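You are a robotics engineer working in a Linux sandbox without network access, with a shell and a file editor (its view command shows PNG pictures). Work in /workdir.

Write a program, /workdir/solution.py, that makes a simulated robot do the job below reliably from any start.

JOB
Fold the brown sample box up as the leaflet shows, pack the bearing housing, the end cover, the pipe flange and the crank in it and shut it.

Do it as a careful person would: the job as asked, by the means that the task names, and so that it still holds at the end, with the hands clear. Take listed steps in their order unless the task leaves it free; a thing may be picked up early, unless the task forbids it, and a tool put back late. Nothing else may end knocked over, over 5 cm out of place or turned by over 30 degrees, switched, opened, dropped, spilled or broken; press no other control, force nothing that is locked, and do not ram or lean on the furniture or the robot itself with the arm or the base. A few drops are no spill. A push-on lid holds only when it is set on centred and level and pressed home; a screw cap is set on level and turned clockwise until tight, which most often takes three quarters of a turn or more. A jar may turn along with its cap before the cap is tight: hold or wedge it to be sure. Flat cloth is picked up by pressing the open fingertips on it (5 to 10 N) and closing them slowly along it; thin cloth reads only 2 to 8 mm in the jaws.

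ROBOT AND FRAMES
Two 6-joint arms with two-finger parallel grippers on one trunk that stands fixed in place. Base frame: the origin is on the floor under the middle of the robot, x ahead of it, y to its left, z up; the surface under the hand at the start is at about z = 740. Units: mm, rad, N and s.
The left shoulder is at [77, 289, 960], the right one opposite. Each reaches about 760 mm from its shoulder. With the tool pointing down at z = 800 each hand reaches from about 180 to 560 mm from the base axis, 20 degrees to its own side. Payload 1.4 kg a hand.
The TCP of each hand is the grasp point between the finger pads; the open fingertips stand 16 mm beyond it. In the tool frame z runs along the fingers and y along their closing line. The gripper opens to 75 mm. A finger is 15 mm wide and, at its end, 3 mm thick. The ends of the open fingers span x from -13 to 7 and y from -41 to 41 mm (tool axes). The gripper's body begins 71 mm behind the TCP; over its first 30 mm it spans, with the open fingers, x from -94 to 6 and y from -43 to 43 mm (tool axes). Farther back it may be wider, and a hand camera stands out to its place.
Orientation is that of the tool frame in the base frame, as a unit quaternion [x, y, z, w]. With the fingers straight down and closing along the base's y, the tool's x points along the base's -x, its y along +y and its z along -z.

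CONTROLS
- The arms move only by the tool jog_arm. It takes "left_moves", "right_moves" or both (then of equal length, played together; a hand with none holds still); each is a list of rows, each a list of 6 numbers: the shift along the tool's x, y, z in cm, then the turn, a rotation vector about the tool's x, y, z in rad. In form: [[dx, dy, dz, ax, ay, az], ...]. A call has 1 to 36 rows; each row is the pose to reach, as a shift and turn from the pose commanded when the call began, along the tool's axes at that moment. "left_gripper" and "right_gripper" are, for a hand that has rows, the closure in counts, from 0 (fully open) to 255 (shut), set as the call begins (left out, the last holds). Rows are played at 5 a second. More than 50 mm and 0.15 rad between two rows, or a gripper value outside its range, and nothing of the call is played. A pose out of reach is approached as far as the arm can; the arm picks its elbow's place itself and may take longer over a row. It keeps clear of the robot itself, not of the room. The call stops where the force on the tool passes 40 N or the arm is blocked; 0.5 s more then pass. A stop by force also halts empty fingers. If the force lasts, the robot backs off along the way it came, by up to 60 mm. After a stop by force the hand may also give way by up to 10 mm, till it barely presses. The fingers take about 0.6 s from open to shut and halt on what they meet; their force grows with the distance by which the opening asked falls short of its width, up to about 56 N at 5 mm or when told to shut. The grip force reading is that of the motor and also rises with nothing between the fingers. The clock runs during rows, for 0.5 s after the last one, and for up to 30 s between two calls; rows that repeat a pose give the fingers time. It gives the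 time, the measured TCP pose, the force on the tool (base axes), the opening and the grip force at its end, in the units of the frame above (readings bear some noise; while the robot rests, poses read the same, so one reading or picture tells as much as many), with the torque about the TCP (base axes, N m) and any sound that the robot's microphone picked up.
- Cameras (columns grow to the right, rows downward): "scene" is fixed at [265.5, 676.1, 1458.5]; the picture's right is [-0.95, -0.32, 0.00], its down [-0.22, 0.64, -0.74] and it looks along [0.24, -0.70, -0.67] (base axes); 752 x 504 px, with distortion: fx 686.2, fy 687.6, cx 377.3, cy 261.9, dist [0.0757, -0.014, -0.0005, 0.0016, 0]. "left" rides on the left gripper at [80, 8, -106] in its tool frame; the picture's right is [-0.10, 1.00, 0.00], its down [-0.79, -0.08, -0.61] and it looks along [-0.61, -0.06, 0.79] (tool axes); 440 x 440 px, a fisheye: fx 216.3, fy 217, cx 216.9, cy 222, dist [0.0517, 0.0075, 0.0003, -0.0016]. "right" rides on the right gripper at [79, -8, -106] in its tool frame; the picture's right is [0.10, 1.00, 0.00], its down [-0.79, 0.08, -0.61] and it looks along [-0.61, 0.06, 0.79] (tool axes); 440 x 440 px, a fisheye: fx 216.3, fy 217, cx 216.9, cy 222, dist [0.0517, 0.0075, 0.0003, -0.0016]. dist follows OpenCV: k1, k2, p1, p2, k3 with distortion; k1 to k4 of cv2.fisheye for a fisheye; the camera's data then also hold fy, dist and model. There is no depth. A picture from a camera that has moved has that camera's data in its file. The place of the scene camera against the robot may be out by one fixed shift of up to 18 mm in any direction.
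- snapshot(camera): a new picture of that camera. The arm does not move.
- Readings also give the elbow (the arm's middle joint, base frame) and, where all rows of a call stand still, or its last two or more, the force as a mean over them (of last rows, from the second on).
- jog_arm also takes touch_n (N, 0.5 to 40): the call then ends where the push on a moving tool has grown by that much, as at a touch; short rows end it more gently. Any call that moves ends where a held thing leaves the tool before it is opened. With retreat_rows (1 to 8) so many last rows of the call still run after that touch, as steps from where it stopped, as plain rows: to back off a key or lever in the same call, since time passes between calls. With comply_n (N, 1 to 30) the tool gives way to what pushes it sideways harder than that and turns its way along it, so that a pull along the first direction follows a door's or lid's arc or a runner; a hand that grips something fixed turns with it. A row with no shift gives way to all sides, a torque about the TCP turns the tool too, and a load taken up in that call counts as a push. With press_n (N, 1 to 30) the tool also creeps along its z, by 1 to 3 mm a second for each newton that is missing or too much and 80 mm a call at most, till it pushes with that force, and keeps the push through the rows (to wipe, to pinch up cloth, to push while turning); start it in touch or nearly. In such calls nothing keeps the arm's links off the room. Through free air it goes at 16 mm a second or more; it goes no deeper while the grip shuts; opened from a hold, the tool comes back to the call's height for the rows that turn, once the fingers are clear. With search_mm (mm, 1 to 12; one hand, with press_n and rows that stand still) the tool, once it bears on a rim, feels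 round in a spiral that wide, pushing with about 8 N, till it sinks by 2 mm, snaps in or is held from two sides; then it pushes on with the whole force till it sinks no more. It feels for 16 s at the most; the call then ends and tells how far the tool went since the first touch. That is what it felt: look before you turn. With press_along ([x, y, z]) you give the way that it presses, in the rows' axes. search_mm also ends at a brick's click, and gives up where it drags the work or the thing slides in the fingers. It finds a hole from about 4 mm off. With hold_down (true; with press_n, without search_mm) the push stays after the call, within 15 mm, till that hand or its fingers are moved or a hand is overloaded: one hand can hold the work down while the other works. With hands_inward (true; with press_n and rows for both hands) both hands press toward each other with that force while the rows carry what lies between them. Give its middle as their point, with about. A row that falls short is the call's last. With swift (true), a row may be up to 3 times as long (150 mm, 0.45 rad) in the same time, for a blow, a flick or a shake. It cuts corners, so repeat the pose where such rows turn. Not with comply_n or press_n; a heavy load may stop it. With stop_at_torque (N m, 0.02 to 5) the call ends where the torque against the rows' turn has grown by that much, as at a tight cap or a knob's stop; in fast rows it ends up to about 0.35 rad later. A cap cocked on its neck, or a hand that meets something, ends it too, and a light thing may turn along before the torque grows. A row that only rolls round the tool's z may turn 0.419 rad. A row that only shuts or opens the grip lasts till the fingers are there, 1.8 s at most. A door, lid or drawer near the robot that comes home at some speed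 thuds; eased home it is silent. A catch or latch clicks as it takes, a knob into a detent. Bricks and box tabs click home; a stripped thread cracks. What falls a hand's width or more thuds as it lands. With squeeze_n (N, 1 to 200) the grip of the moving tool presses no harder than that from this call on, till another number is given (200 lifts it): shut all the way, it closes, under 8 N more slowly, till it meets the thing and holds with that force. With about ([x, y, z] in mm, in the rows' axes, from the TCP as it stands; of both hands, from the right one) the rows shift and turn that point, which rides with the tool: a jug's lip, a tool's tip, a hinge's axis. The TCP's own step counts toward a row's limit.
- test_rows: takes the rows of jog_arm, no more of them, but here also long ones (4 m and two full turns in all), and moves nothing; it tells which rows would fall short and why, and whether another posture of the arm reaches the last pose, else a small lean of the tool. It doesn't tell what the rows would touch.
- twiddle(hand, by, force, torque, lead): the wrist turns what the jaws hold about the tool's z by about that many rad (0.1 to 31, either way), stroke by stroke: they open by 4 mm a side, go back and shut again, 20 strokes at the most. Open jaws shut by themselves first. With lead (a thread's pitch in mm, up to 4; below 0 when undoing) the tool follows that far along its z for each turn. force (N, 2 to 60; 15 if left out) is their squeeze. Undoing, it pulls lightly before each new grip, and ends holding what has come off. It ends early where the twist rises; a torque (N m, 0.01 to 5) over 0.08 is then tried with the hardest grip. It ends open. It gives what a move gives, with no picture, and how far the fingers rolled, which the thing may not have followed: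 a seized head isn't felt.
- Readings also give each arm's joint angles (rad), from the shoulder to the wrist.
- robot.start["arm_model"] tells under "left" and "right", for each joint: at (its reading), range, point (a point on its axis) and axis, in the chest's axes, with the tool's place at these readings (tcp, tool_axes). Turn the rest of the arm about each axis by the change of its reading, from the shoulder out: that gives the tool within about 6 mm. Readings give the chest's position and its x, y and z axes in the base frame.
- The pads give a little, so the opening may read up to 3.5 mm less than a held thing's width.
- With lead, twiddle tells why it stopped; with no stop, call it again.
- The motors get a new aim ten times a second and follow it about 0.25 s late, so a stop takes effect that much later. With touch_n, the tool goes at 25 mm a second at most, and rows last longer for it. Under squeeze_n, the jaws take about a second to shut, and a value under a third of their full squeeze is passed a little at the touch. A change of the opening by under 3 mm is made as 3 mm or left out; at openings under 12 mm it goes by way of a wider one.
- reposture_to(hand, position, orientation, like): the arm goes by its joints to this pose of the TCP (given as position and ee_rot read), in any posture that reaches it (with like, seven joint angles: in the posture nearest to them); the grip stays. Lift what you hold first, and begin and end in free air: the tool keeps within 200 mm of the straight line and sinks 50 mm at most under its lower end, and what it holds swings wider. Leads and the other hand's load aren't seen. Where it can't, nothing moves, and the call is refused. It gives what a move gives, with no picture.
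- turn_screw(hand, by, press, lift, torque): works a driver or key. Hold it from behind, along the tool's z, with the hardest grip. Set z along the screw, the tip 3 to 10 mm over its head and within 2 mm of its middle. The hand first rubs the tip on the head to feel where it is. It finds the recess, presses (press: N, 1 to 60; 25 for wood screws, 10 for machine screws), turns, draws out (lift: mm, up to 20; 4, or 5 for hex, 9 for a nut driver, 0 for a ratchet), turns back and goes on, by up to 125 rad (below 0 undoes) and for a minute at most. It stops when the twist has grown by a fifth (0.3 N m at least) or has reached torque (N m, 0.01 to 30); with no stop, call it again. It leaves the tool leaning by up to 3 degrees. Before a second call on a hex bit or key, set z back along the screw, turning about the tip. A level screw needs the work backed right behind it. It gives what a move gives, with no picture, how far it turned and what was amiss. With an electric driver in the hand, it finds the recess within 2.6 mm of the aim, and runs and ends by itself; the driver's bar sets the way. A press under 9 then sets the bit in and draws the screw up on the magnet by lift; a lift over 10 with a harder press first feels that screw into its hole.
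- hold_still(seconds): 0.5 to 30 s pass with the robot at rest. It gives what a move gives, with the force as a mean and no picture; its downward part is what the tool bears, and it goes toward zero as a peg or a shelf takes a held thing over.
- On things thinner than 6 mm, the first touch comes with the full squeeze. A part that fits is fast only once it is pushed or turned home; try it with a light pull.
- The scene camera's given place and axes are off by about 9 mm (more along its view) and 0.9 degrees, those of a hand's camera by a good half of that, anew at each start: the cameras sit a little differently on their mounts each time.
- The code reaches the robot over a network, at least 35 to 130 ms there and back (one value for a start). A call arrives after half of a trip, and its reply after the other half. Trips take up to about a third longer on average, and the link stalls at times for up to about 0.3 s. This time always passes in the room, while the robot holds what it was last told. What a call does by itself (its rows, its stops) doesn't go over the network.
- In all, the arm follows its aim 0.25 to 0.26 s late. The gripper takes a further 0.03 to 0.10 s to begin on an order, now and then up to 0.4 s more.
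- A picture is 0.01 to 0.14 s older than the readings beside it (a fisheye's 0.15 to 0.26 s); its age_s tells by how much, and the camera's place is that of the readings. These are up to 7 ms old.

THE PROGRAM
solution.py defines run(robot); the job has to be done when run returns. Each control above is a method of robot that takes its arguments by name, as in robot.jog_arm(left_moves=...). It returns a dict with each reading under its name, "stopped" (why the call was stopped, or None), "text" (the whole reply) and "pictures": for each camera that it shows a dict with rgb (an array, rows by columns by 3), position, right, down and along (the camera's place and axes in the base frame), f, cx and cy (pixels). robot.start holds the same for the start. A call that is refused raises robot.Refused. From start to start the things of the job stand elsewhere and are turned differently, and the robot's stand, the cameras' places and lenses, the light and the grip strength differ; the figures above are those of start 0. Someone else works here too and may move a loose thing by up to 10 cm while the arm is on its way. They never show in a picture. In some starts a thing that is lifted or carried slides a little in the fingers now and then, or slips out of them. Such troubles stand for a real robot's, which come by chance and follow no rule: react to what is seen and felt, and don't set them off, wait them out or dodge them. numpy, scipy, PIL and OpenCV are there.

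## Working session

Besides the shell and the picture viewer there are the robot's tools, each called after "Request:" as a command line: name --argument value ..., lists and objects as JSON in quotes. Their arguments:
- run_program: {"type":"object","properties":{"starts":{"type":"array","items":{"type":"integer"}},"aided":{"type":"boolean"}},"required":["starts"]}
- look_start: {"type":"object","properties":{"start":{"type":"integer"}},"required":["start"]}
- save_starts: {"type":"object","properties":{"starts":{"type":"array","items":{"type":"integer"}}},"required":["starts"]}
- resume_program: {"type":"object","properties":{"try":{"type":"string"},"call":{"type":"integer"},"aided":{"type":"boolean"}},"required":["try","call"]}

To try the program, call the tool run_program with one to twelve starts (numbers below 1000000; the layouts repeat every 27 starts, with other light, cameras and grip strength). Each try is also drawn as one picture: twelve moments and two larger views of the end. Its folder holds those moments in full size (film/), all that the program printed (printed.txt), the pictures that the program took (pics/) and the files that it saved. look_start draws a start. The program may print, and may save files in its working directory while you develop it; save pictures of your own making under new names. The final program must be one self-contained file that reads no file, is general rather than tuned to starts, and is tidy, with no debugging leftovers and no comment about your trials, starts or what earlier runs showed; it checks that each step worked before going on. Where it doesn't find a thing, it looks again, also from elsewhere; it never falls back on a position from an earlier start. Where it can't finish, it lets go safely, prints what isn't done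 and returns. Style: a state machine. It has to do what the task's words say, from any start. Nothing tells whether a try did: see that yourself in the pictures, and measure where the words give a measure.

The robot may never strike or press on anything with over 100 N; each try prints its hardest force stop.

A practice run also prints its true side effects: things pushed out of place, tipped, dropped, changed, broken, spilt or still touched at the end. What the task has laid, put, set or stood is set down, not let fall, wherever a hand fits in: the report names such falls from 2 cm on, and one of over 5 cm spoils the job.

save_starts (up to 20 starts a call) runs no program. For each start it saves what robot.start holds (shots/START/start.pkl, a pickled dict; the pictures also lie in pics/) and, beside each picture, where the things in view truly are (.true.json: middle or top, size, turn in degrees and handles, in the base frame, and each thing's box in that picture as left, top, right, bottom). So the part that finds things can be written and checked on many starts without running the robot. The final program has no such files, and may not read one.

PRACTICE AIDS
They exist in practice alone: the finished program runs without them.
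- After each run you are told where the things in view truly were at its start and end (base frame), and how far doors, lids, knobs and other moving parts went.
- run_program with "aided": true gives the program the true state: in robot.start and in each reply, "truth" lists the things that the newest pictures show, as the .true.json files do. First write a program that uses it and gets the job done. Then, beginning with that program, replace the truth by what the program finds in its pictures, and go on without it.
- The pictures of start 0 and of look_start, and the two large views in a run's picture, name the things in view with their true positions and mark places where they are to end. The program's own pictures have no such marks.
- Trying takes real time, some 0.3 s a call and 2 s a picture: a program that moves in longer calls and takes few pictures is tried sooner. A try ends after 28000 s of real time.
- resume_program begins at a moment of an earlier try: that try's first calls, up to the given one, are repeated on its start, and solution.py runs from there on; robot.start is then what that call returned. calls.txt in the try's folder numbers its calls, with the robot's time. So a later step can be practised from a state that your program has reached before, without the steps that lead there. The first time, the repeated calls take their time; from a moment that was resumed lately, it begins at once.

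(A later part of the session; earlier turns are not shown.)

```bash
cd /workdir; ls; ls tries 2>/dev/null | tail -15; wc -l src/*.py; cat all.sh sm.sh fr.sh d.sh
```

```text
__pycache__
all.sh
cam0.py
d.sh
dev.py
ed.py
fit0.py
fr.sh
geo0.py
geo1.py
kin0.py
kin1.py
kin2.py
last.sh
lg.py
mk.sh
mock.py
mockall.sh
mont.py
pics
runs
shots
sm.sh
solution.py
src
src_ctx8
st0.py
st1.py
st2.py
start0
stiff.py
t_body.py
t_cl.py
t_cover.py
t_crop.py
t_ear.py
t_ear2.py
t_ear3.py
t_flat.py
t_inbox.py
t_lift.py
t_meas.py
t_parts.py
t_parts2.py
t_pick.py
t_show.py
t_show2.py
t_tilt.py
t_x.py
tr.py
v
   392 src/a_core.py
   101 src/b_box.py
   425 src/c_ops.py
   283 src/d_see.py
     1 src/e0.py
    36 src/e1.py
    45 src/e2.py
    42 src/e_cal.py
    99 src/f_parts.py
   135 src/g_eyes.py
   361 src/h_job.py
    21 src/x_cal.py
   133 src/x_dev.py
    64 src/x_lib.py
  2138 total
#!/bin/bash
# usage: all.sh 'python lines'
cd /workdir; echo "$1" > src/e0.py; ./mk.sh a_core.py b_box.py c_ops.py d_see.py e_cal.py f_parts.py g_eyes.py h_job.py x_dev.py e0.py
#!/bin/bash
# compact summary of all starts of a run
for d in /workdir/runs/$1*; do echo "== $(basename $d) $(grep -h '^   cal' $d/dbg.txt|tail -1|cut -c1-16) $(grep -h '^END' $d/dbg.txt)"; grep -h "TROUBLE\|STOP\|REFUSED\|Error\|OFF" $d/dbg.txt | grep -v "OFF {} \[[0-5]\.. " | cut -c1-${2:-110} | uniq -c | head -${3:-9}; grep -h "true" $d/dbg.txt | tail -1|cut -c1-120; done
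#!/bin/bash
# fr.sh run state nlines : compact log of one state
f=$(ls -d /workdir/runs/$1*|head -1)/dbg.txt
grep -v "measure wide=False\|OFF\|shut [0-9]\|peak \[\|lag \[" $f | sed -n "/ $2 #${4:-1}\$/,\$p" | sed -E 's/ (LB|RB)[-0-9]+//g; s/ +/ /g; s/F \[ ?/F[/; s/\[ /[/g' | head -${3:-60} | cut -c1-110
#!/bin/bash
# d.sh run_start from-pattern nlines
f=$(ls -d /workdir/runs/$1*|head -1)/dbg.txt
grep -v "measure wide=False" $f | sed -n "/$2/,\$p" | head -${3:-60} | cut -c1-${4:-150}
```

```bash
cd /workdir; cat src/a_core.py src/b_box.py
```

```text
"""Folds the brown sample box as its leaflet shows, packs four parts in it and shuts it.

Lengths are in mm; angles are in degrees unless they belong to a joint. Poses are 4x4 matrices.
"""
import itertools
import re

import cv2
import numpy as np
from scipy import ndimage, optimize
from scipy.spatial.transform import Rotation

SIDES = ("left", "right")
STIFFNESS = np.array([80.0, 80, 80, 10, 10, 10])    # N m/rad, from the shoulder to the wrist
FRICTION = np.array([0.5, 0.8, 0.8, 0.1, 0.1, 0.1])  # N m
TIP = np.array([0.0, 0, 16])                        # the end of the shut fingers, in the tool's frame
WRIST = np.array([-44.0, 0, -167])                  # where the last two joints' axes meet
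BODY = np.array([(x, y, -86.0) for x in (-94, 6) for y in (-43, 43)])    # the corners of the gripper's body
CAMERA = np.array([80.0, 0, -106])
TRUNK_X, TRUNK_Z = 184.0, 915.0                     # the hands keep beyond or above the beam that the arms stand on
SPAN = 75.0                                         # the widest opening
TABLE = 740.0


class Trouble(Exception):
    """A step did not work out."""


class Stopped(Trouble):
    """The robot ended a move by itself."""


# ---------------------------------------------------------------- geometry

def vec(*values):
    return np.array(values, float)


def unit(v):
    v = np.asarray(v, float)
    return v / np.linalg.norm(v, axis=-1, keepdims=True)


def sind(a):
    return np.sin(np.radians(a))


def cosd(a):
    return np.cos(np.radians(a))


def wrap(a, period=360.0):
    return (a + period / 2) % period - period / 2


def exp_rot(v):
    return cv2.Rodrigues(np.asarray(v, float))[0]


def log_rot(r):
    w = vec(r[2, 1] - r[1, 2], r[0, 2] - r[2, 0], r[1, 0] - r[0, 1]) / 2
    s, c = np.linalg.norm(w), (np.trace(r) - 1) / 2
    if c < -0.99:
        return Rotation.from_matrix(r).as_rotvec()
    return w * (np.arctan2(s, c) / s if s > 1e-9 else 1.0)


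def turn(axis, degrees):
    return exp_rot(unit(axis) * np.radians(degrees))


def rot_x(a):
    return turn((1, 0, 0), a)


def rot_y(a):
    return turn((0, 1, 0), a)


def rot_z(a):
    return turn((0, 0, 1), a)


def pose(position=(0, 0, 0), rotation=None):
    t = np.eye(4)
    t[:3, 3] = position
    if rotation is not None:
        t[:3, :3] = rotation
    return t


def nudge(x):
    """The pose of a shift (mm) and a rotation vector (degrees)."""
    return pose(x[:3], exp_rot(np.radians(x[3:6])))


def inverse(t):
    return pose(-t[:3, :3].T @ t[:3, 3], t[:3, :3].T)


def apply(t, points):
    return np.asarray(points, float) @ t[:3, :3].T + t[:3, 3]


def shifted(t, shift):
    return pose(t[:3, 3] + shift, t[:3, :3])


def orthonormal(r):
    u, _, v = np.linalg.svd(r)
    return u @ v


def blend(a, b, s):
    r = a[:3, :3] @ exp_rot(s * log_rot(a[:3, :3].T @ b[:3, :3]))
    return pose(a[:3, 3] + s * (b[:3, 3] - a[:3, 3]), r)


def gap(a, b):
    """Distance (mm) and angle (degrees) between two poses."""
    return (np.linalg.norm(a[:3, 3] - b[:3, 3]),
            np.degrees(np.linalg.norm(log_rot(a[:3, :3].T @ b[:3, :3]))))


def heading(v):
    return np.degrees(np.arctan2(v[1], v[0]))


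def pointing_down(facing):
    """Tool axes with the fingers down and the camera's side toward the given heading."""
    return rot_z(facing) @ np.diag([1.0, -1.0, -1.0])


def clearance(a, b):
    """The room between the bodies of two grippers, seen from above."""
    first, second = apply(a, BODY)[:, :2], apply(b, BODY)[:, :2]
    axes = unit([t[:2, i] * sign for t in (a, b) for i in (0, 1) for sign in (1, -1)]).T
    return ((first @ axes).min(axis=0) - (second @ axes).max(axis=0)).max()


# ---------------------------------------------------------------- arms

class Chain:
    """The nominal kinematics of one arm."""

    def __init__(self, model, chest):
        used = [i for i, axis in enumerate(model["axis"]) if np.any(axis)]
        self.used = used
        self.at = np.array(model["at"])[used]
        self.low, self.high = np.array(model["range"])[used].T
        self.axes = unit(np.array(model["axis"])[used])
        self.points = np.array(model["point"])[used] + chest
        self.tool = pose(np.add(model["tcp"], chest), orthonormal(np.transpose(model["tool_axes"])))
        self.shoulder = self.points[0]

    def frames(self, q):
        """The tool's pose with each joint's axis and a point on it."""
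        r, t = np.eye(3), np.zeros(3)
        axes, points = np.empty((6, 3)), np.empty((6, 3))
        for i in range(6):
            axes[i], points[i] = r @ self.axes[i], r @ self.points[i] + t
            r = r @ exp_rot(self.axes[i] * (q[i] - self.at[i]))
            t = points[i] - r @ self.points[i]
        return pose(t, r) @ self.tool, axes, points

    def forward(self, q):
        return self.frames(q)[0]

    def jacobian(self, q):
        tool, axes, points = self.frames(q)
        return tool, np.vstack([np.cross(axes, tool[:3, 3] - points).T, axes.T])

    def guess(self, target):
        """Rough joint angles for a pose with the fingers more or less down."""
        def bearings(tool):
            wrist = apply(tool, WRIST) - self.shoulder
            return heading(wrist), wrap(heading(tool[:3, 0]) - heading(-wrist))
        q = self.at.copy()
        q[1:5] = 0.7, 1.4, 1.0, np.pi / 2
        swing, roll = np.radians(np.subtract(bearings(target), bearings(self.tool)))
        q[0] += swing * np.sign(self.axes[0, 2])
        q[5] += roll * np.sign(self.axes[5, 2])
        return q

    def solve(self, target, seed):
        """Joint angles for a pose, near the seed and regardless of limits; None if too far."""
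        q = np.array(seed, float)
        for _ in range(40):
            tool, jac = self.jacobian(q)
            error = np.r_[target[:3, 3] - tool[:3, 3], 200 * log_rot(target[:3, :3] @ tool[:3, :3].T)]
            if np.abs(error).max() < 0.02:
                return q
            jac[3:] *= 200
            step = np.linalg.solve(jac.T @ jac + 4 * np.eye(6), jac.T @ error)
            q += step * min(1.0, 0.5 / np.abs(step).max())
        return None

    def margin(self, q):
        return -1.0 if q is None else float(np.minimum(q - self.low, self.high - q).min())


class Hand:
    """One arm: its readings, what it was last told, and how far its readings are off."""

    def __init__(self, name, start):
        self.name = name
        self.sign = 1 if name == "left" else -1
        self.chain = Chain(start["arm_model"][name], np.array(start["chest position"]))
        self.offsets = np.zeros(6)
        self.shift = np.zeros(3)
        self.mount = np.eye(4)
        self.backlash = np.zeros(6)
        self.closure = 0
        self.load = None
        self.q = None
        self.travel = np.zeros(6)
        self.read(start)
        self.sent, self.sent_q = self.reading.copy(), self.q.copy()

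    def read(self, reply):
        name = self.name
        self.reading = pose(reply[name + "_position"], Rotation.from_quat(reply[name + "_ee_rot"]).as_matrix())
        q = np.array(reply[name + "_joint angles"])[self.chain.used]
        if self.q is not None:
            self.travel = np.clip(self.travel + (q - self.q) / 0.004, -1, 1)
        self.q = q
        self.width = reply[name + "_gripper_width"]
        self.force = np.array(reply.get(name + "_mean force", reply[name + "_contact_force"]))

    def true_pose(self, q):
        return shifted(self.chain.forward(q + self.offsets), self.shift)

    @property
    def pose(self):
        """Where the tool is."""
        return self.true_pose(self.q)

    @property
    def aim(self):
        """Where the tool would be if nothing held it back."""
        return self.true_pose(self.sent_q)

    def joints_for(self, target, seed=None):
        seed = self.chain.guess(target) if seed is None else seed + self.offsets
        q = self.chain.solve(shifted(target, -self.shift), seed)
        return None if q is None else q - self.offsets

    def ease(self, targets):
        """How far (rad) the joints stay from their limits at all of these poses; less if the trunk is close."""
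        least = np.inf
        for target in targets:
            q = self.joints_for(target)
            if q is None:
                return -1.0
            x, _, z = apply(self.chain.forward(q), [*BODY, CAMERA]).T
            room = np.maximum(x - TRUNK_X + (0, 0, 0, 0, 15), z - TRUNK_Z - (15, 15, 15, 15, 0)).min()
            least = min(least, self.chain.margin(q), room / 50)
        return least

    def above(self, target, height):
        """Joint angles for the fingertips over a pose, as near to a height above the table as the arm gets."""
        for rise in [*np.arange(TABLE + height - apply(target, TIP)[2], 0, -10), 0]:
            q = self.joints_for(shifted(target, (0, 0, rise)))
            if self.chain.margin(q) > 0.02:
                return q
        return None

    def stance(self, x, y, height, facing=180.0, about_x=0.0, about_y=0.0):
        """A pose by its fingertips' place and its camera's heading; the right hand mirrors the left."""
        r = rot_x(self.sign * about_x) @ rot_y(about_y) @ pointing_down(self.sign * facing)
        return pose(vec(x, self.sign * y, TABLE + height) - r @ TIP, r)

    def lever(self, q, point):
        """Joint torques (N m) for each newton that a point of the tool exerts."""
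        tool, axes, points = self.chain.frames(q + self.offsets)
        return np.cross(axes, apply(tool, point) - points) / 1000

    def pressing(self, target, force, point=TIP):
        """The aim that makes the soft joints exert a force while the tool is at the target."""
        q = self.joints_for(target)
        if q is None:
            raise Trouble(f"the {self.name} hand can't reach {target[:3, 3].round()}")
        return self.true_pose(q + self.lever(q, point) @ force / STIFFNESS)

    def push(self, point=TIP):
        """The force that a point of the tool exerts, told by how far the joints give."""
        torque = STIFFNESS * (self.sent_q - self.q)
        return np.linalg.lstsq(self.lever(self.q, point) / FRICTION[:, None], torque / FRICTION, rcond=None)[0]


class Rig:
    """Moves the hands through true poses."""

    def __init__(self, robot):
        self.robot = robot
        self.hands = {name: Hand(name, robot.start) for name in SIDES}
        self.left, self.right = self.hands["left"], self.hands["right"]
        self.headroom = 100.0
        self.adrift = False

    def call(self, control, **arguments):
        """Uses a control and takes its readings. A stop makes the robot drop both hands' aims."""
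        reply = getattr(self.robot, control)(**arguments)
        for hand in self.hands.values() if "clock" in reply else ():
            hand.read(reply)
        if reply.get("stopped"):
            self.drop_aims(self.hands.values())
            raise Stopped(reply["stopped"])
        return reply

    def drop_aims(self, hands):
        for hand in hands:
            hand.sent, hand.sent_q = hand.reading.copy(), hand.q.copy()
        self.adrift = True

    def other(self, hand):
        return self.right if hand is self.left else self.left

    def anchor(self):
        """Gives each hand an absolute aim in free air, from which the relative moves can be reckoned again."""
        for hand in self.hands.values():
            target = hand.chain.forward(hand.sent_q)
            self.call("reposture_to", hand=hand.name, position=target[:3, 3].tolist(),
                      orientation=Rotation.from_matrix(target[:3, :3]).as_quat().tolist())
            hand.sent = target
        self.adrift = False

    def approach(self, hand, target, clear_of=None, **options):
        """Takes a hand to its work while the other one makes room for it, or for a later pose of it."""
        other, targets = self.other(hand), {hand: target}
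        room = float(np.clip(other.sign * (target if clear_of is None else clear_of)[1, 3] + 340, 200, 450))
        if other.sign * other.aim[1, 3] < room - 10:
            targets[other] = other.stance(310, room, 160)
        self.travel(targets, **options)

    def travel(self, targets, height=None, **options):
        """Takes hands to their targets by way of a height above the table, swinging the joints."""
        paths, height = {}, height or self.headroom
        for hand, target in targets.items():
            first, last = hand.above(hand.aim, height), hand.above(target, height)
            if last is None:
                raise Trouble(f"the {hand.name} hand can't get to {target[:3, 3].round()}")
            paths[hand] = hand.sent_q if first is None else first, last
        count = max(int(np.abs(last - first).max() / 0.13) + 2 for first, last in paths.values())
        for hand, (first, last) in paths.items():
            raised = (hand.above(hand.true_pose(q), height) for q in np.linspace(first, last, count))
            paths[hand] = [hand.true_pose(q) for q in raised if q is not None] + [targets[hand]]
        self.move(paths, step=45, turn_step=8.3, **options)

    def move(self, paths, step=30.0, turn_step=7.0, rest=0, grip=None, **options):
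        """Plays the hands' lists of poses together; step is the longest way of one row."""
        paths = {h: [h.aim] + ([p] if isinstance(p, np.ndarray) else list(p)) for h, p in paths.items()}
        count = max(map(len, paths.values()))
        paths = {h: p + p[-1:] * (count - len(p)) for h, p in paths.items()}
        rows = {h: [h.sent_q] for h in paths}
        for i in range(1, count):
            spans = np.array([gap(p[i - 1], p[i]) for p in paths.values()]) / (step, turn_step)
            parts = int(np.ceil(spans.max() - 1e-2))
            for hand, path in paths.items():
                for k in range(1, parts + 1):
                    target = blend(path[i - 1], path[i], k / parts)
                    q = hand.joints_for(target, rows[hand][-1])
                    if hand.chain.margin(q) < 0.005:
                        raise Trouble(f"the {hand.name} hand can't reach {target[:3, 3].round()}")
                    rows[hand].append(q)
        rows = {h: (r[1:] or r) + r[-1:] * rest for h, r in rows.items()}
        for hand, opening in (grip or {}).items():
            hand.closure = int(np.clip(round(255 * (1 - opening / SPAN)), 0, 255))
        for first in range(0, max(map(len, rows.values())), 36):
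            self.play({h: r[first:first + 36] for h, r in rows.items()}, options)

    def play(self, rows, options):
        """One call's worth of rows. Where card merely leaves the fingers, the hands take up their ways again."""
        arguments = dict(options)
        for hand, joints in rows.items():
            steps = [inverse(hand.sent) @ hand.chain.forward(q) for q in joints]
            arguments[hand.name + "_moves"] = [np.r_[s[:3, 3] / 10, log_rot(s[:3, :3])].tolist() for s in steps]
            arguments[hand.name + "_gripper"] = hand.closure
        ways = {hand: [hand.sent_q] for hand in self.hands.values()} | rows
        try:
            reply = self.call("jog_arm", **arguments)
        except Stopped as stop:
            if "left the tool" not in str(stop) or any(hand.load for hand in rows):
                raise
            row = int(re.search(r"row (\d+)|$", str(stop))[1] or 1)
            return self.move({h: [h.true_pose(q) for q in way[row - 1:] or way] for h, way in ways.items()}, 20, **options)
        short = next((reply[key] for key in reply if "out of reach" in key), None)
        if short:
            self.drop_aims(rows)
            raise Trouble(short)
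        for hand, joints in rows.items():
            hand.sent, hand.sent_q = hand.chain.forward(joints[-1]), joints[-1]


# ---------------------------------------------------------------- the box

CARD = 2.8


class Panel:
    """A piece of the flat blank (x to the box's right, y toward its lid) and the crease it turns about."""

    def __init__(self, parent, outline, crease=(0, 0), inward=0, width=0.0, length=0.0):
        self.parent, self.width, self.length = parent, width, length
        self.outline = np.array(outline, float)
        self.hinge = pose((*crease, CARD / 2), rot_z(inward))

    def mirrored(self):
        return Panel(self.parent.replace("left", "right"), self.outline[::-1] * (-1, 1),
                     self.hinge[:2, 3] * (-1, 1), 180 - heading(self.hinge[:, 0]), self.width, self.length)


def symmetric(half):
    return half + [(-x, y) for x, y in half[::-1]]


PANELS = {
    "base": Panel(None, symmetric([(96.5, -76.5), (96.5, 76.5)])),
    "left side": Panel("base", [(-96.5, -73), (-96.5, 73), (-135.3, 73), (-135.3, -73)], (-96.5, 0), 0, 38.8, 146),
    "left front ear": Panel("left side", [(-100, -73.1), (-133.7, -73.1), (-133.7, -104), (-124, -123.4),
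                                          (-100, -123.4)], (-117, -73.1), 90, 50.3, 34),
    "left back ear": Panel("left side", [(-100, 73.1), (-100, 120.3), (-124, 120.3), (-133.6, 100),
                                         (-133.6, 73.1)], (-117, 73.1), -90, 47.2, 34),
    "front wall": Panel("base", symmetric([(97.7, -115.6), (97.7, -76.5)]), (0, -76.5), 90, 39.1, 195),
    "wall top": Panel("front wall", symmetric([(93.5, -122.5), (93.5, -115.6)]), (0, -115.6), 90, 6.9, 187),
    "inner wall": Panel("wall top", symmetric([(36, -159.2), (36, -162.2), (70.5, -162.2), (70.5, -159.2),
                                               (90.7, -159.2), (90.7, -122.5)]), (0, -122.5), 90, 36.7, 181),
    "back wall": Panel("base", symmetric([(97, 76.5), (97, 115.6)]), (0, 76.5), -90, 39.1, 194),
    "lid": Panel("back wall", symmetric([(92.5, 115.6), (92.5, 258.8)]), (0, 115.6), -90, 143.2, 185),
    "left wing": Panel("lid", [(-92.1, 121.5), (-92.1, 252.5), (-123.3, 240.5), (-123.3, 157), (-115, 141),
                               (-107, 130), (-100, 124)], (-92.1, 197), 0, 31.2, 131),
    "flap": Panel("lid", symmetric([(87, 258.8), (76, 291.7)]), (0, 258.8), -90, 32.9, 174),
}
PANELS.update({name.replace("left", "right"): panel.mirrored() for name, panel in PANELS.items() if "left" in name})


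def lineage(name):
    """A panel and those that it hangs on."""
    return [name] + lineage(PANELS[name].parent) if name else []


def crease_moment(angle):
    """What a new crease resists with when it is bent that far, in N mm for each mm of its length."""
    return np.interp(angle, (0, 21, 90, 180), (0, 0.55, 1.0, 1.25))


def springback(peak):
    """Where a crease comes to rest after it was bent that far."""
    return np.interp(peak, (21, 88, 180), (0, 50, 107))


class Box:
    """Where the box lies and how far its creases are folded."""

    def __init__(self, place, angles=None):
        self.place = place
        self.angles = dict.fromkeys(PANELS, 0.0) | (angles or {})

    def bent(self, angles):
        return Box(self.place, self.angles | angles)

    def hinge(self, name):
        """The frame of a crease: x toward the parent panel, y along the crease, z off the inner face."""
        return self.frame(PANELS[name].parent) @ PANELS[name].hinge

    def leaf(self, name):
        """The crease's frame as it turns with its panel, which lies along -x."""
        return self.hinge(name) @ pose(rotation=rot_y(self.angles[name]))

    def frame(self, name):
        """Carries points of the flat blank to where this panel has them now."""
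        return self.place if name == "base" else self.leaf(name) @ inverse(PANELS[name].hinge)

    def point(self, x, y, z=0.0):
        return apply(self.place, (x, y, z))

    def corners(self, name):
        return apply(self.frame(name), np.insert(PANELS[name].outline, 2, CARD, axis=1))

    def extent(self):
        """The greatest x, y and z of any of its corners."""
        return np.vstack([self.corners(name) for name in PANELS]).max(axis=0)

    def edge_height(self, name):
        """How far a panel's free edge has risen."""
        return apply(self.leaf(name), (-PANELS[name].width, 0, 0))[2] - TABLE - CARD / 2

    def glide(self, target, pivot, limit):
        """Places along a slide to the target that turns about a pivot and keeps the box short of x = limit."""
        middle = pose((*pivot, 0))
        places = [blend(self.place @ middle, target @ middle, s) @ inverse(middle) for s in np.linspace(0, 1, 13)]
        excess = [max(Box(place, self.angles).extent()[0] - limit, 0) for place in places]
        return [self.place] + [shifted(place, (-e, 0, 0)) for place, e in zip(places[1:], excess[1:])]
```

```bash
cd /workdir; cat src/c_ops.py
```

```text
# ---------------------------------------------------------------- folding

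FRONT = ("front wall", "wall top", "inner wall")
LOCKED = dict(zip(FRONT + ("left front ear", "right front ear"), (89, 80, 99, 90, 90)))


def across(frame, point, lean, way, offset=TIP):
    """The tool closing across a crease, with its offset at a point of the crease's frame.

    A positive lean turns it the way the panel folds. With way 1 the tool's y points to the parent panel."""
    r = rot_y(lean) @ pointing_down(90 * way)
    return frame @ pose(np.asarray(point, float) - r @ offset, r)


def fingertip(way, opening, back=0.0):
    """The inner edge of a finger's end (way 1: the finger on the tool's +y), or of its pad further back."""
    return vec(0, way * opening / 2, TIP[2] - back)


def best_way(hand, frame, points):
    """Which way round the hand gets more easily to these (point, lean) pairs."""
    return max((1, -1), key=lambda way: hand.ease([across(frame, p, lean, way) for p, lean in points]))


def touching(point, r):
    """The tool with these axes and the end of its shut fingers at a point."""
    return pose(point - r @ TIP, r)


def pinning(hand, point, toward, lean=-8.0):
    """The shut fingers on a point, their flat side toward the other hand's work and leaning away from it."""
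    frame = pose(point, rot_z(heading(toward)))
    return across(frame, (0, 0, 0), lean, best_way(hand, frame, [((0, 0, 0), lean)]))


class Folder:
    """What the hands do to the box. Each move notes what it should have changed, for the next look."""

    def __init__(self, rig):
        self.rig = rig
        self.box = None
        self.hoped = {}

    def hold(self, hand, target, force=22.0):
        """Pins the card to the table with the shut fingers."""
        self.rig.approach(hand, shifted(target, (0, 0, 20)), grip={hand: 0})
        self.rig.move({hand: [target, hand.pressing(target, vec(0, 0, -force))]}, step=14)

    def let_go(self, hand):
        """Takes the weight off pressing fingers, then lifts them."""
        self.rig.move({hand: [hand.pose, shifted(hand.pose, (0, 0, 50))]}, step=20)

    def lift(self, hand, name, along=0.0, roll=34.0):
        """Pinches a flat panel by its edge, the other finger standing beyond the crease, and tips it up."""
        rig, frame = self.rig, self.box.hinge(name)
        width = PANELS[name].width * cosd(self.box.angles[name])
        beyond, slack = (0.5, 3.0) if name == "inner wall" else (8.0, 4.5)
        heel = vec(beyond + 3.5, along, CARD / 2)
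        way = best_way(hand, frame, [(heel, 0), (heel, roll)])
        level, wide = -4.0, width + heel[0] + 7

        def at(lean, opening, force, rise=0.0):
            finger = fingertip(way, opening)
            return hand.pressing(across(frame, heel + (0, 0, rise), lean, way, finger), vec(0, 0, -force), finger)

        self.hoped = {name: 18}
        rig.approach(hand, at(level, wide, 0, 25), grip={hand: wide}, squeeze_n=200)
        for tries_left in (2, 1, 0):
            rig.move({hand: [at(level, wide, 0, 4), at(level, wide, 2), at(level, wide, 14)]}, step=10)
            rig.move({hand: at(level, wide - 8, 14)}, grip={hand: 10}, rest=2, squeeze_n=8)
            excess = hand.width - width - beyond
            REP(hand, 'touched')
            if abs(excess) < slack or not tries_left:
                break
            rig.move({hand: [at(level, wide, 2), at(level, wide, 0, 6)]}, step=12, grip={hand: wide}, squeeze_n=200)
            heel[0] -= np.clip(excess, -5, 5) if hand.width > 20 else 4
        heel[0] = apply(inverse(frame) @ hand.pose, fingertip(way, hand.width))[0]
        rig.move({hand: at(level, hand.width, 22)}, step=12)
        rig.move({hand: hand.aim}, squeeze_n=13, rest=1)
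        pinched = hand.width
        REP(hand, 'pinched')
        rig.move({hand: at(2, pinched, 22)}, step=45)
        rig.move({hand: [at(18, pinched, 21), at(roll, pinched, 17)]}, step=45, turn_step=4.5, squeeze_n=18)
        rig.call("hold_still", seconds=3)
        REP(hand, 'rolled')
        rig.move({hand: at(roll - 4, pinched, 5)}, step=20, grip={hand: pinched + 4}, squeeze_n=200)
        rig.move({hand: [at(roll - 10, wide, 3), at(roll / 2, wide, 0, 8), at(0, wide, 0, 40)]}, grip={hand: wide})

    def follow(self, hand, stations, point, stride=8, most=5.0):
        """Leads a point of the tool through (pose, force) stations, pushing harder where it lags.

        Returns the index of the station that it got to."""
        track = np.array([apply(target, point) for target, _ in stations])
        forward = unit(np.gradient(track, axis=0))
        last = len(stations) - 1
        done, extra, tries = 0, 0.0, 0
        for _ in range(2 * last // stride + 3):
            goal = min(done + stride, last)
            path = []
            for i in np.linspace(done, goal, 4)[1:].round().astype(int):
                friction = np.clip(3 * forward[i], -1, 1) * (0.6, 0.6, 1.5)
                path.append(hand.pressing(stations[i][0], stations[i][1] + friction + extra * forward[i], point))
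            self.rig.move({hand: path}, step=12)
            done = int(np.argmin(np.linalg.norm(track - apply(hand.pose, point), axis=1)))
            lag = (track[goal] - apply(hand.pose, point)) @ forward[goal]
            extra = float(np.clip(extra + 0.2 * lag, -2, most))
            tries += goal == last
            if done >= last - 1 or tries == 4:
                break
        REP(hand, f'follow {done}/{last} extra {extra:.1f}', point)
        return done

    def sweep(self, hand, name, stages, lean=(-30.0, -30.0), crush=False, ease_out=False):
        """Gets a finger behind a panel that stands off the table and pushes it through these stages.

        To crush is to press the panel right over afterwards, so that it stays upright when let go."""
        rig, box = self.rig, self.box
        chain, opening = list(stages[-1]), 24.0
        frame = box.hinge(chain[0])
        local, axes = inverse(frame), frame[:3, :3]
        width = PANELS[name].width
        begin = np.array([box.angles[k] for k in chain])
        keys = np.array([begin] + [v for v in ([s[k] for k in chain] for s in stages) if sum(v) > begin.sum()])
        slopes = keys.sum(1)
        edge = apply(local @ box.leaf(name), (-width, 0, -CARD / 2))
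        depth = float(np.clip((edge[2] + CARD / 2 - 0.5) / cosd(lean[0]), 2, 9))
        last = apply(local @ box.bent(stages[-1]).leaf(name), (-width, 0, 0))
        way = best_way(hand, frame, [(edge, lean[0]), (last, lean[1])])
        finger = fingertip(-way, opening)

        def contact(angles):
            """The tool's pose and the force that it takes."""
            bent, slope = box.bent(dict(zip(chain, angles))), sum(angles)
            tilt = np.interp(slope, (100, max(slopes[-1], 101)), lean)
            on_edge = slope < 90 + tilt
            point = apply(local @ bent.leaf(name), (-width + (0 if on_edge else depth), 0, -CARD / 2))
            arms = np.array([point - (local @ bent.hinge(k))[:3, 3] for k in chain])
            moments = [crease_moment(a) * PANELS[k].length for k, a in zip(chain, angles)]
            push = np.linalg.lstsq(np.c_[arms[:, 2], -arms[:, 0]], moments, rcond=0.1)[0]
            force = vec(push[0], 0, push[1]) + np.interp(slope, (25, 60), (4, 0)) * vec(cosd(slope), 0, -sind(slope))
            return across(frame, point, tilt, way, fingertip(-way, opening, depth * on_edge)), axes @ force

        self.hoped = dict(zip(chain, springback(vec(165) if crush else keys[-1])))
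        states = [[np.interp(s, slopes, k) for k in keys.T] for s in np.arange(slopes[0], slopes[-1] + 1.5, 3)]
        stations = [contact(angles) for angles in states]
        first = stations[0][0]
        outside = shifted(first, -10 * axes[:, 0])
        rig.travel({hand: shifted(outside, (0, 0, 25))}, grip={hand: opening})
        rig.move({hand: [hand.pressing(outside, vec(0, 0, -1.5), finger),
                         hand.pressing(first, axes @ vec(4 * (slopes[0] < 45), 0, -0.5), finger)]}, step=10)
        peak = np.array(states[self.follow(hand, stations, finger)])
        if crush:
            peak = vec(157)
            for force in np.arange(17, 33, 3):
                rig.move({hand: hand.pressing(hand.pose, axes @ vec(0.35, 0, -0.94) * force, finger)}, step=6)
                x, _, z = apply(local @ hand.pose, finger)
                if heading((-x, z)) % 360 > peak[0] and force > 22:
                    break
        rig.call("hold_still", seconds=4)
        REP(hand, f'peak {peak}', finger)
        path = []
        for s in np.linspace(0.2, 1, 5):
            target, force = contact(peak + s * (springback(peak) - 6 - peak))
            path.append(hand.pressing(target, force * (1 - s), finger))
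        if ease_out:
            inner = fingertip(way, opening)
            path += [across(frame, (6, 0, 27), -10, way, inner),
                     hand.pressing(across(frame, (-9, 0, 26), -15, way, inner), axes @ vec(-2.2, 0, 0), inner)]
            rig.move({hand: path}, step=12, rest=2)
            path = [across(frame, (5, 0, 28), -10, way, inner)]
            rig.move({hand: path + [shifted(path[-1], (0, 0, 35))]}, step=15)
        else:
            rig.move({hand: path + [shifted(path[-1], axes @ vec(-12, 0, 35))]}, step=15)

    def ear_paths(self, box, name, peak=138.0):
        """Ways for the shut fingers to sweep an ear of a raised side in, each as (pose, force) stations.

        The tips lead, low down, and rise as they go; else they would tip the side in and jam the ear on the card."""
        angles = np.arange(box.angles[name] - 18, peak + 2, 5)
        leaves = [box.bent({name: a}).leaf(name) for a in angles]
        top, side = np.sign(leaves[0][2, 1]), box.hinge(PANELS[name].parent)
        for turned, lean in itertools.product((90, 75, 105, 60, 120, 135), (18, 8)):
            r = turn(side[:3, 1], -lean) @ pointing_down(heading(side[:, 0]) + top * turned)
            stations = []
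            for leaf, angle in zip(leaves, angles):
                normal = unit(leaf[:3, 2] * (1, 1, 0))
                seen = r.T @ normal
                bulk = max(7.5 * seen[0], -15 * seen[0]) + 4 * abs(seen[1])
                point = apply(leaf, (-38, 0, -CARD / 2)) - bulk * normal
                point[2] = TABLE + np.interp(angle, (-30, 90), (11, 24))
                stations.append((touching(point, r), normal * 0.9 * crease_moment(angle - box.angles[name])))
            yield stations

    def plan_ear(self, box, name):
        """The hand that tucks an ear in, its stations and where the other hand holds the box; None if out of reach."""
        options = []
        far = -np.sign(PANELS[name].hinge[0, 3])
        for hand, stations in itertools.product(self.rig.hands.values(), self.ear_paths(box, name)):
            other, path = self.rig.other(hand), [t for t, _ in stations[::-7] + stations[:1]]
            ease = hand.ease(path)
            for x, y in ((70, 0), (70, 50), (70, -50), (0, 70), (40, 135), (0, 135)) if ease > 0.08 else ():
                point = box.point(far * x, y, CARD)
                pin = pinning(other, point, path[0][:3, 3] - point)
                room = min(min(clearance(pin, t) - 22, hand.sign * (t[1, 3] - point[1]) - 60) for t in path)
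                least = min(ease, other.ease([pin]), 0.08 + room / 150)
                options.append((min(least, 0.2) + room / 1e5 - len(options) / 5e3, hand, stations, pin))
        best = max(options, key=lambda option: option[0], default=(0,))
        return best[1:] if best[0] > 0.08 else None

    def tuck_ear(self, name, hand, stations, pin):
        rig, other = self.rig, self.rig.other(hand)
        self.hoped = {name: 84}
        P('      facing', heading((inverse(self.box.place) @ stations[0][0])[:, 0]), heading(stations[0][0][:, 0]), apply(inverse(self.box.place) @ pin, TIP))
        self.hold(other, pin)
        side = PANELS[name].parent
        if self.box.angles[side] > 87:
            frame, r = self.box.hinge(side), stations[0][0][:3, :3]
            along = np.clip(apply(inverse(frame), stations[0][0][:3, 3])[1], -35, 35)
            inside, against = (touching(apply(frame, (x, along, 28)), r) for x in (24, 4))
            rig.travel({hand: inside}, grip={hand: 0}, height=70)
            rig.move({hand: [hand.pressing(against, -1.5 * frame[:3, 0])] * 2 + [inside]}, step=8)
            self.hoped[side] = 84
        rig.travel({hand: shifted(stations[0][0], (0, 0, 35))}, grip={hand: 0}, height=70)
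        rig.move({hand: stations[0][0]}, step=12)
        done = self.follow(hand, stations, TIP, stride=7, most=1.5)
        rig.call("hold_still", seconds=4)
        back = [t for t, _ in stations[max(done - 15, 0):done + 1:3]][::-1]
        rig.move({hand: back + [shifted(back[-1], (0, 0, 35))]}, step=15)
        self.let_go(other)

    def seat_ears(self, hand):
        """Presses the front ears down on the base, so that the wall's top can pass over them."""
        for side in SIDES:
            box = self.box.bent({side + " side": 90, side + " front ear": 86})
            leaf = box.leaf(side + " front ear")
            top = apply(leaf, (-24, 0, 0)) * (1, 1, 0) + (0, 0, TABLE + 37)
            targets = [touching(top, pointing_down(heading(leaf[:, 2]) + a)) for a in (0, 180, 30, -30, 150, -150)]
            target = max(targets, key=lambda t: min(hand.ease([t, shifted(t, (0, 0, 25))]), 0.15))
            self.rig.approach(hand, shifted(target, (0, 0, 20)), grip={hand: 0}, height=75)
            self.rig.move({hand: [target, hand.pressing(target, vec(0, 0, -5))]}, step=8, rest=2)
            REP(hand, 'seated')
            self.rig.move({hand: [target, shifted(target, (0, 0, 25))]}, step=15)

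    def roll_in(self, hand):
        """One finger rights the front wall while the other turns the inner wall down; both press its tabs home."""
        rig, box = self.rig, self.box
        frame = box.hinge("front wall")
        axes = frame[:3, :3]
        begin = apply(inverse(frame) @ box.leaf("inner wall"), (-18, 0, 0))[0] - 45
        way = best_way(hand, frame, [((begin, 0, 24), -45), ((0, 0, 5), 0)])
        outer = fingertip(-way, 42)
        stations = [(across(frame, (x, 0, 24), -45, way, outer), axes[:, 0] * np.interp(x, (-45, -22, -7), (0, 3, 6)))
                    for x in np.arange(begin, -6, 2.5)]
        self.hoped = {name: LOCKED[name] for name in FRONT}
        rig.travel({hand: shifted(stations[0][0], (0, 0, 25))}, grip={hand: 42})
        rig.move({hand: stations[0][0]}, step=12)
        self.follow(hand, stations, outer, most=2)
        for height, lean, opening, inward, down in ((25, -32, 38, 5, 3), (24, -17, 34, 3.5, 5), (18, -7, 30, 2, 6),
                                                    (10, -3, 25, 1, 6), (4, -3, 25, 0.5, 8), (5, -3, 25, 0.5, 3)):
            target = across(frame, (-2, 0, height), lean, way, fingertip(-way, opening))
            rig.move({hand: hand.pressing(target, axes @ vec(inward, 0, -down))}, step=10, grip={hand: opening},
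                     squeeze_n=200)
            REP(hand, f'shut {opening}', fingertip(-way, opening))
        astride = across(frame, (3.6, 0, 5), 0, way)
        rig.move({hand: hand.pressing(astride, axes @ vec(0.5, 0, -1))}, step=8, grip={hand: 0})
        rig.move({hand: hand.pressing(astride, vec(0, 0, -22))}, step=8, squeeze_n=14, rest=2)
        REP(hand, 'pressed')
        rig.move({hand: astride}, step=12)
        rig.move({hand: astride}, grip={hand: 60}, squeeze_n=200, rest=1)
        rig.move({hand: shifted(astride, (0, 0, 60))})

    def drag(self, places):
        """Slides the flat blank under the fingertips through as many of these places as the hands can.

        Two shut hands are the first choice; where only one gets to the blank, it works with spread fingers."""
        rig, box = self.rig, self.box
        moves = [place @ inverse(box.place) for place in places]
        choices = []
        for along in range(-40, 171, 30):
            middle = box.point(0, along, CARD)
            for slant in (-20, 0, 20):
                choices.append({hand: [touching(apply(m, middle + rot_z(slant) @ vec(0, 85 * hand.sign, 0)),
                                                pointing_down(175 * hand.sign)) for m in moves]
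                                for hand in rig.hands.values()})
            for hand in rig.hands.values():
                choices.append({hand: [m @ touching(middle, pointing_down(160 * hand.sign)) for m in moves]})

        def length(paths):
            for i, tips in enumerate(zip(*paths.values())):
                if np.ptp([t[0, 3] for t in tips]) > 70 or any(
                        h.ease([t, shifted(t, (0, 0, 25))]) < 0.06 or t[0, 3] < 260 for h, t in zip(paths, tips)):
                    return i
            return len(places)

        def worth(paths):
            count = length(paths)
            xs = [[t[0, 3] for t in path[:count]] for path in paths.values()]
            if count < 3:
                return -np.inf
            return count + min(np.min(xs) - 345, 0) / 8 - np.ptp(xs, axis=0).mean() / 300 + 10 * len(paths)

        paths = max(choices, key=worth)
        count = length(paths)
        P('   drag', count, [p[0][:2, 3] for p in paths.values()])
        if count < 3:
            raise Trouble("the hands can't slide the blank from where it lies")
        if len(paths) == 1:
            (hand, tips), = paths.items()
            rig.approach(hand, shifted(tips[0], (0, 0, 20)), clear_of=tips[count - 1], grip={hand: 60})
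        else:
            rig.travel({h: shifted(p[0], (0, 0, 20)) for h, p in paths.items()}, grip=dict.fromkeys(paths, 0))
        self.box = Box(places[count - 1], box.angles)
        down, lasts = vec(0, 0, -5), {hand: tips[count - 1] for hand, tips in paths.items()}
        pulls = {h: 2.5 * unit(np.gradient([t[:3, 3] for t in p[:count]], axis=0) + 1e-6) for h, p in paths.items()}
        rig.move({h: [p[0], h.pressing(p[0], down)] + [h.pressing(t, down + pull) for t, pull in zip(p, pulls[h])]
                  for h, p in paths.items()}, step=12)
        for _ in range(2):
            P('      lag', [apply(t, TIP) - apply(h.pose, TIP) for h, t in lasts.items()], [h.push() for h in lasts])
            rig.move({h: shifted(h.aim, (apply(t, TIP) - apply(h.pose, TIP)) * (1, 1, 0)) for h, t in lasts.items()},
                     step=8)
        P('      lag', [apply(t, TIP) - apply(h.pose, TIP) for h, t in lasts.items()], [h.push() for h in lasts])
        rig.move({h: [h.pose, shifted(h.pose, (0, 0, 30))] for h in lasts}, step=12)

    def carry(self, places):
        """Takes the box by a standing side and slides it through as many of these places as one grasp allows."""
        rig, box = self.rig, self.box
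        options = []
        for lean, along, hand, side, way in itertools.product((0, -20), (0, -35, 35), rig.hands.values(), SIDES, (1, -1)):
            wall = box.bent({side + " side": 91} if box.angles[side + " front ear"] > 45 else {}).leaf(side + " side")
            grasp = inverse(box.place) @ across(wall, (-24, along, 0), -90, way)
            grasp = touching(apply(grasp, TIP), grasp[:3, :3] @ rot_y(lean))
            path = list(itertools.takewhile(lambda t: hand.ease([t, t @ pose((0, 0, -35))]) > 0.1,
                                            (p @ grasp for p in places)))
            options.append((hand, path))
        hand, path = max(options, key=lambda option: len(option[1]))
        P('   carry', hand.name, len(path))
        if len(path) < 2:
            raise Trouble("no hand can slide the box from where it stands")
        inmost = min(path, key=lambda t: hand.sign * t[1, 3])
        rig.approach(hand, path[0] @ pose((0, 0, -30)), clear_of=inmost, grip={hand: 30}, squeeze_n=200)
        rig.move({hand: path[0]}, step=12)
        rig.move({hand: path[0]}, grip={hand: 0}, squeeze_n=20, rest=3)
        self.box = Box(places[len(path) - 1], box.angles)
        rig.move({hand: path}, step=20)
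        rig.move({hand: path[-1]}, grip={hand: 26}, squeeze_n=200)
        rig.move({hand: path[-1] @ pose((0, 0, -30))}, step=15)

    def raise_lid(self, hand, name):
        """Takes the lid by a wing and swings it upright, so that the back wall stays raised."""
        rig, box, other = self.rig, self.box, self.rig.other(hand)
        axes = box.place[:3, :3]
        slopes = np.arange(box.angles["back wall"], 90, 6)
        path = []
        for slope in slopes:
            wing = box.bent({"back wall": slope, "lid": slope / 7, name: 68}).frame(name)
            closing = -hand.sign * wing[:3, 2]
            sideways = unit(np.cross(closing, axes @ rot_x(-slope / 8) @ vec(0, 0, -1)))
            r = np.transpose([sideways, closing, np.cross(sideways, closing)])
            path.append(touching(apply(wing, (108 * hand.sign, 222, CARD / 2)) + r @ vec(3, 0, 5), r))
        pin = touching(box.point(-45 * hand.sign, -20, CARD),
                       axes @ rot_y(-18 * hand.sign) @ rot_x(-4) @ pointing_down(90 + 90 * hand.sign))
        rig.approach(other, shifted(pin, (0, 0, 50)), grip={other: 0})
        rig.move({other: [pin, other.pressing(pin, vec(0, 0, -22))]}, step=14)
        outward = axes[:, 0] * hand.sign
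        self.hoped = {"back wall": 34, "lid": 0}
        rig.travel({hand: shifted(path[0], 3 * outward) @ pose((0, 0, -35))}, grip={hand: 30}, squeeze_n=200)
        rig.move({hand: shifted(path[0], 3 * outward)}, step=12)
        rig.move({hand: path[0]}, grip={hand: 0}, squeeze_n=22, rest=4)
        rig.move({hand: path[0]}, squeeze_n=12, rest=2)
        REP(hand, 'gripped')
        rig.move({hand: path}, step=10)
        rig.call("hold_still", seconds=3)
        REP(hand, 'pulled')
        down = [t for t, slope in zip(path, slopes) if slope > 32][::-1]
        rig.move({hand: down}, step=20)
        REP(hand, 'lowered')
        free = shifted(down[-1], 8 * outward)
        rig.move({hand: free}, grip={hand: 36}, squeeze_n=200)
        rig.move({hand: shifted(free, 10 * outward + (0, 0, 45))}, step=15)
        self.let_go(other)

    def lower_lid(self):
        """Presses both wings in and leads the lid down between the hands, till the wings are inside."""
        rig, box = self.rig, self.box
        begin = vec(box.angles["back wall"], box.angles["lid"])
        keys = np.array([begin, (max(begin[0] + 1, 90), max(begin[1], 10)), (91, 76)])
        slopes = keys.sum(1)
        wings = {rig.left: "right wing", rig.right: "left wing"}

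        def contact(hand, slope, fold=90.0, force=0.0, away=0.0):
            back, lid = (np.interp(slope, slopes, k) for k in keys.T)
            bent = box.bent({"back wall": back, "lid": lid, wings[hand]: fold})
            inward = box.place[:3, 0] * -hand.sign
            point = apply(bent.frame(wings[hand]), (hand.sign * 109, 218, 0)) - away * inward
            finger = fingertip(-hand.sign, 6) - (3, 0, 0)
            target = across(pose(point, rot_z(heading(inward) - 5 * hand.sign)), (0, 0, 0), -20, -hand.sign, finger)
            weight = np.interp(slope, (70, 90, 130, 160), (-1, 3, 3, 2)) if force else 0
            return hand.pressing(target, force * inward - vec(0, 0, weight), finger)

        first, last = slopes[0], slopes[-1]
        self.hoped = {"back wall": 90, "lid": 60, "left wing": 86, "right wing": 86}
        rig.travel({h: shifted(contact(h, first, 45, away=14), (0, 0, 30)) for h in wings},
                   grip=dict.fromkeys(wings, 0))
        rig.move({h: [contact(h, first, 45, away=14), contact(h, first, 55, 1), contact(h, first, 90, 6.5)]
                  for h in wings}, step=10, rest=2)
        for slopes_now in np.linspace(first, last, 25)[1:].reshape(-1, 3):
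            rig.move({h: [contact(h, s, 90, 6.5) for s in slopes_now] for h in wings}, step=12)
            REP(rig.left, f'slope {slopes_now[-1]:.0f}')
        rig.move({h: [contact(h, last, away=6), shifted(contact(h, last, away=15), (0, 0, 60))] for h in wings}, step=15)

    def press_lid(self, hand):
        """Pushes the lid home along its arc with the shut fingers."""
        rig, box = self.rig, self.box
        r = pointing_down(170 * hand.sign)
        path = [touching(apply(box.bent({"lid": a}).frame("lid"), (25 * hand.sign, 228, 0)), r)
                for a in np.linspace(min(box.angles["lid"], 80) - 8, 90, 7)]
        self.hoped = {"back wall": 90, "lid": 91}
        rig.approach(hand, shifted(path[0], (0, 0, 10)), grip={hand: 0})
        rig.move({hand: [hand.pressing(t, vec(0, 0, -f)) for t, f in zip(path, np.linspace(0, 4, len(path)))]}, step=8)
        rig.move({hand: hand.pressing(path[-1], vec(0, 0, -9))}, step=8)
        rig.call("hold_still", seconds=4)
        REP(hand, 'lid pressed')
        self.let_go(hand)
```

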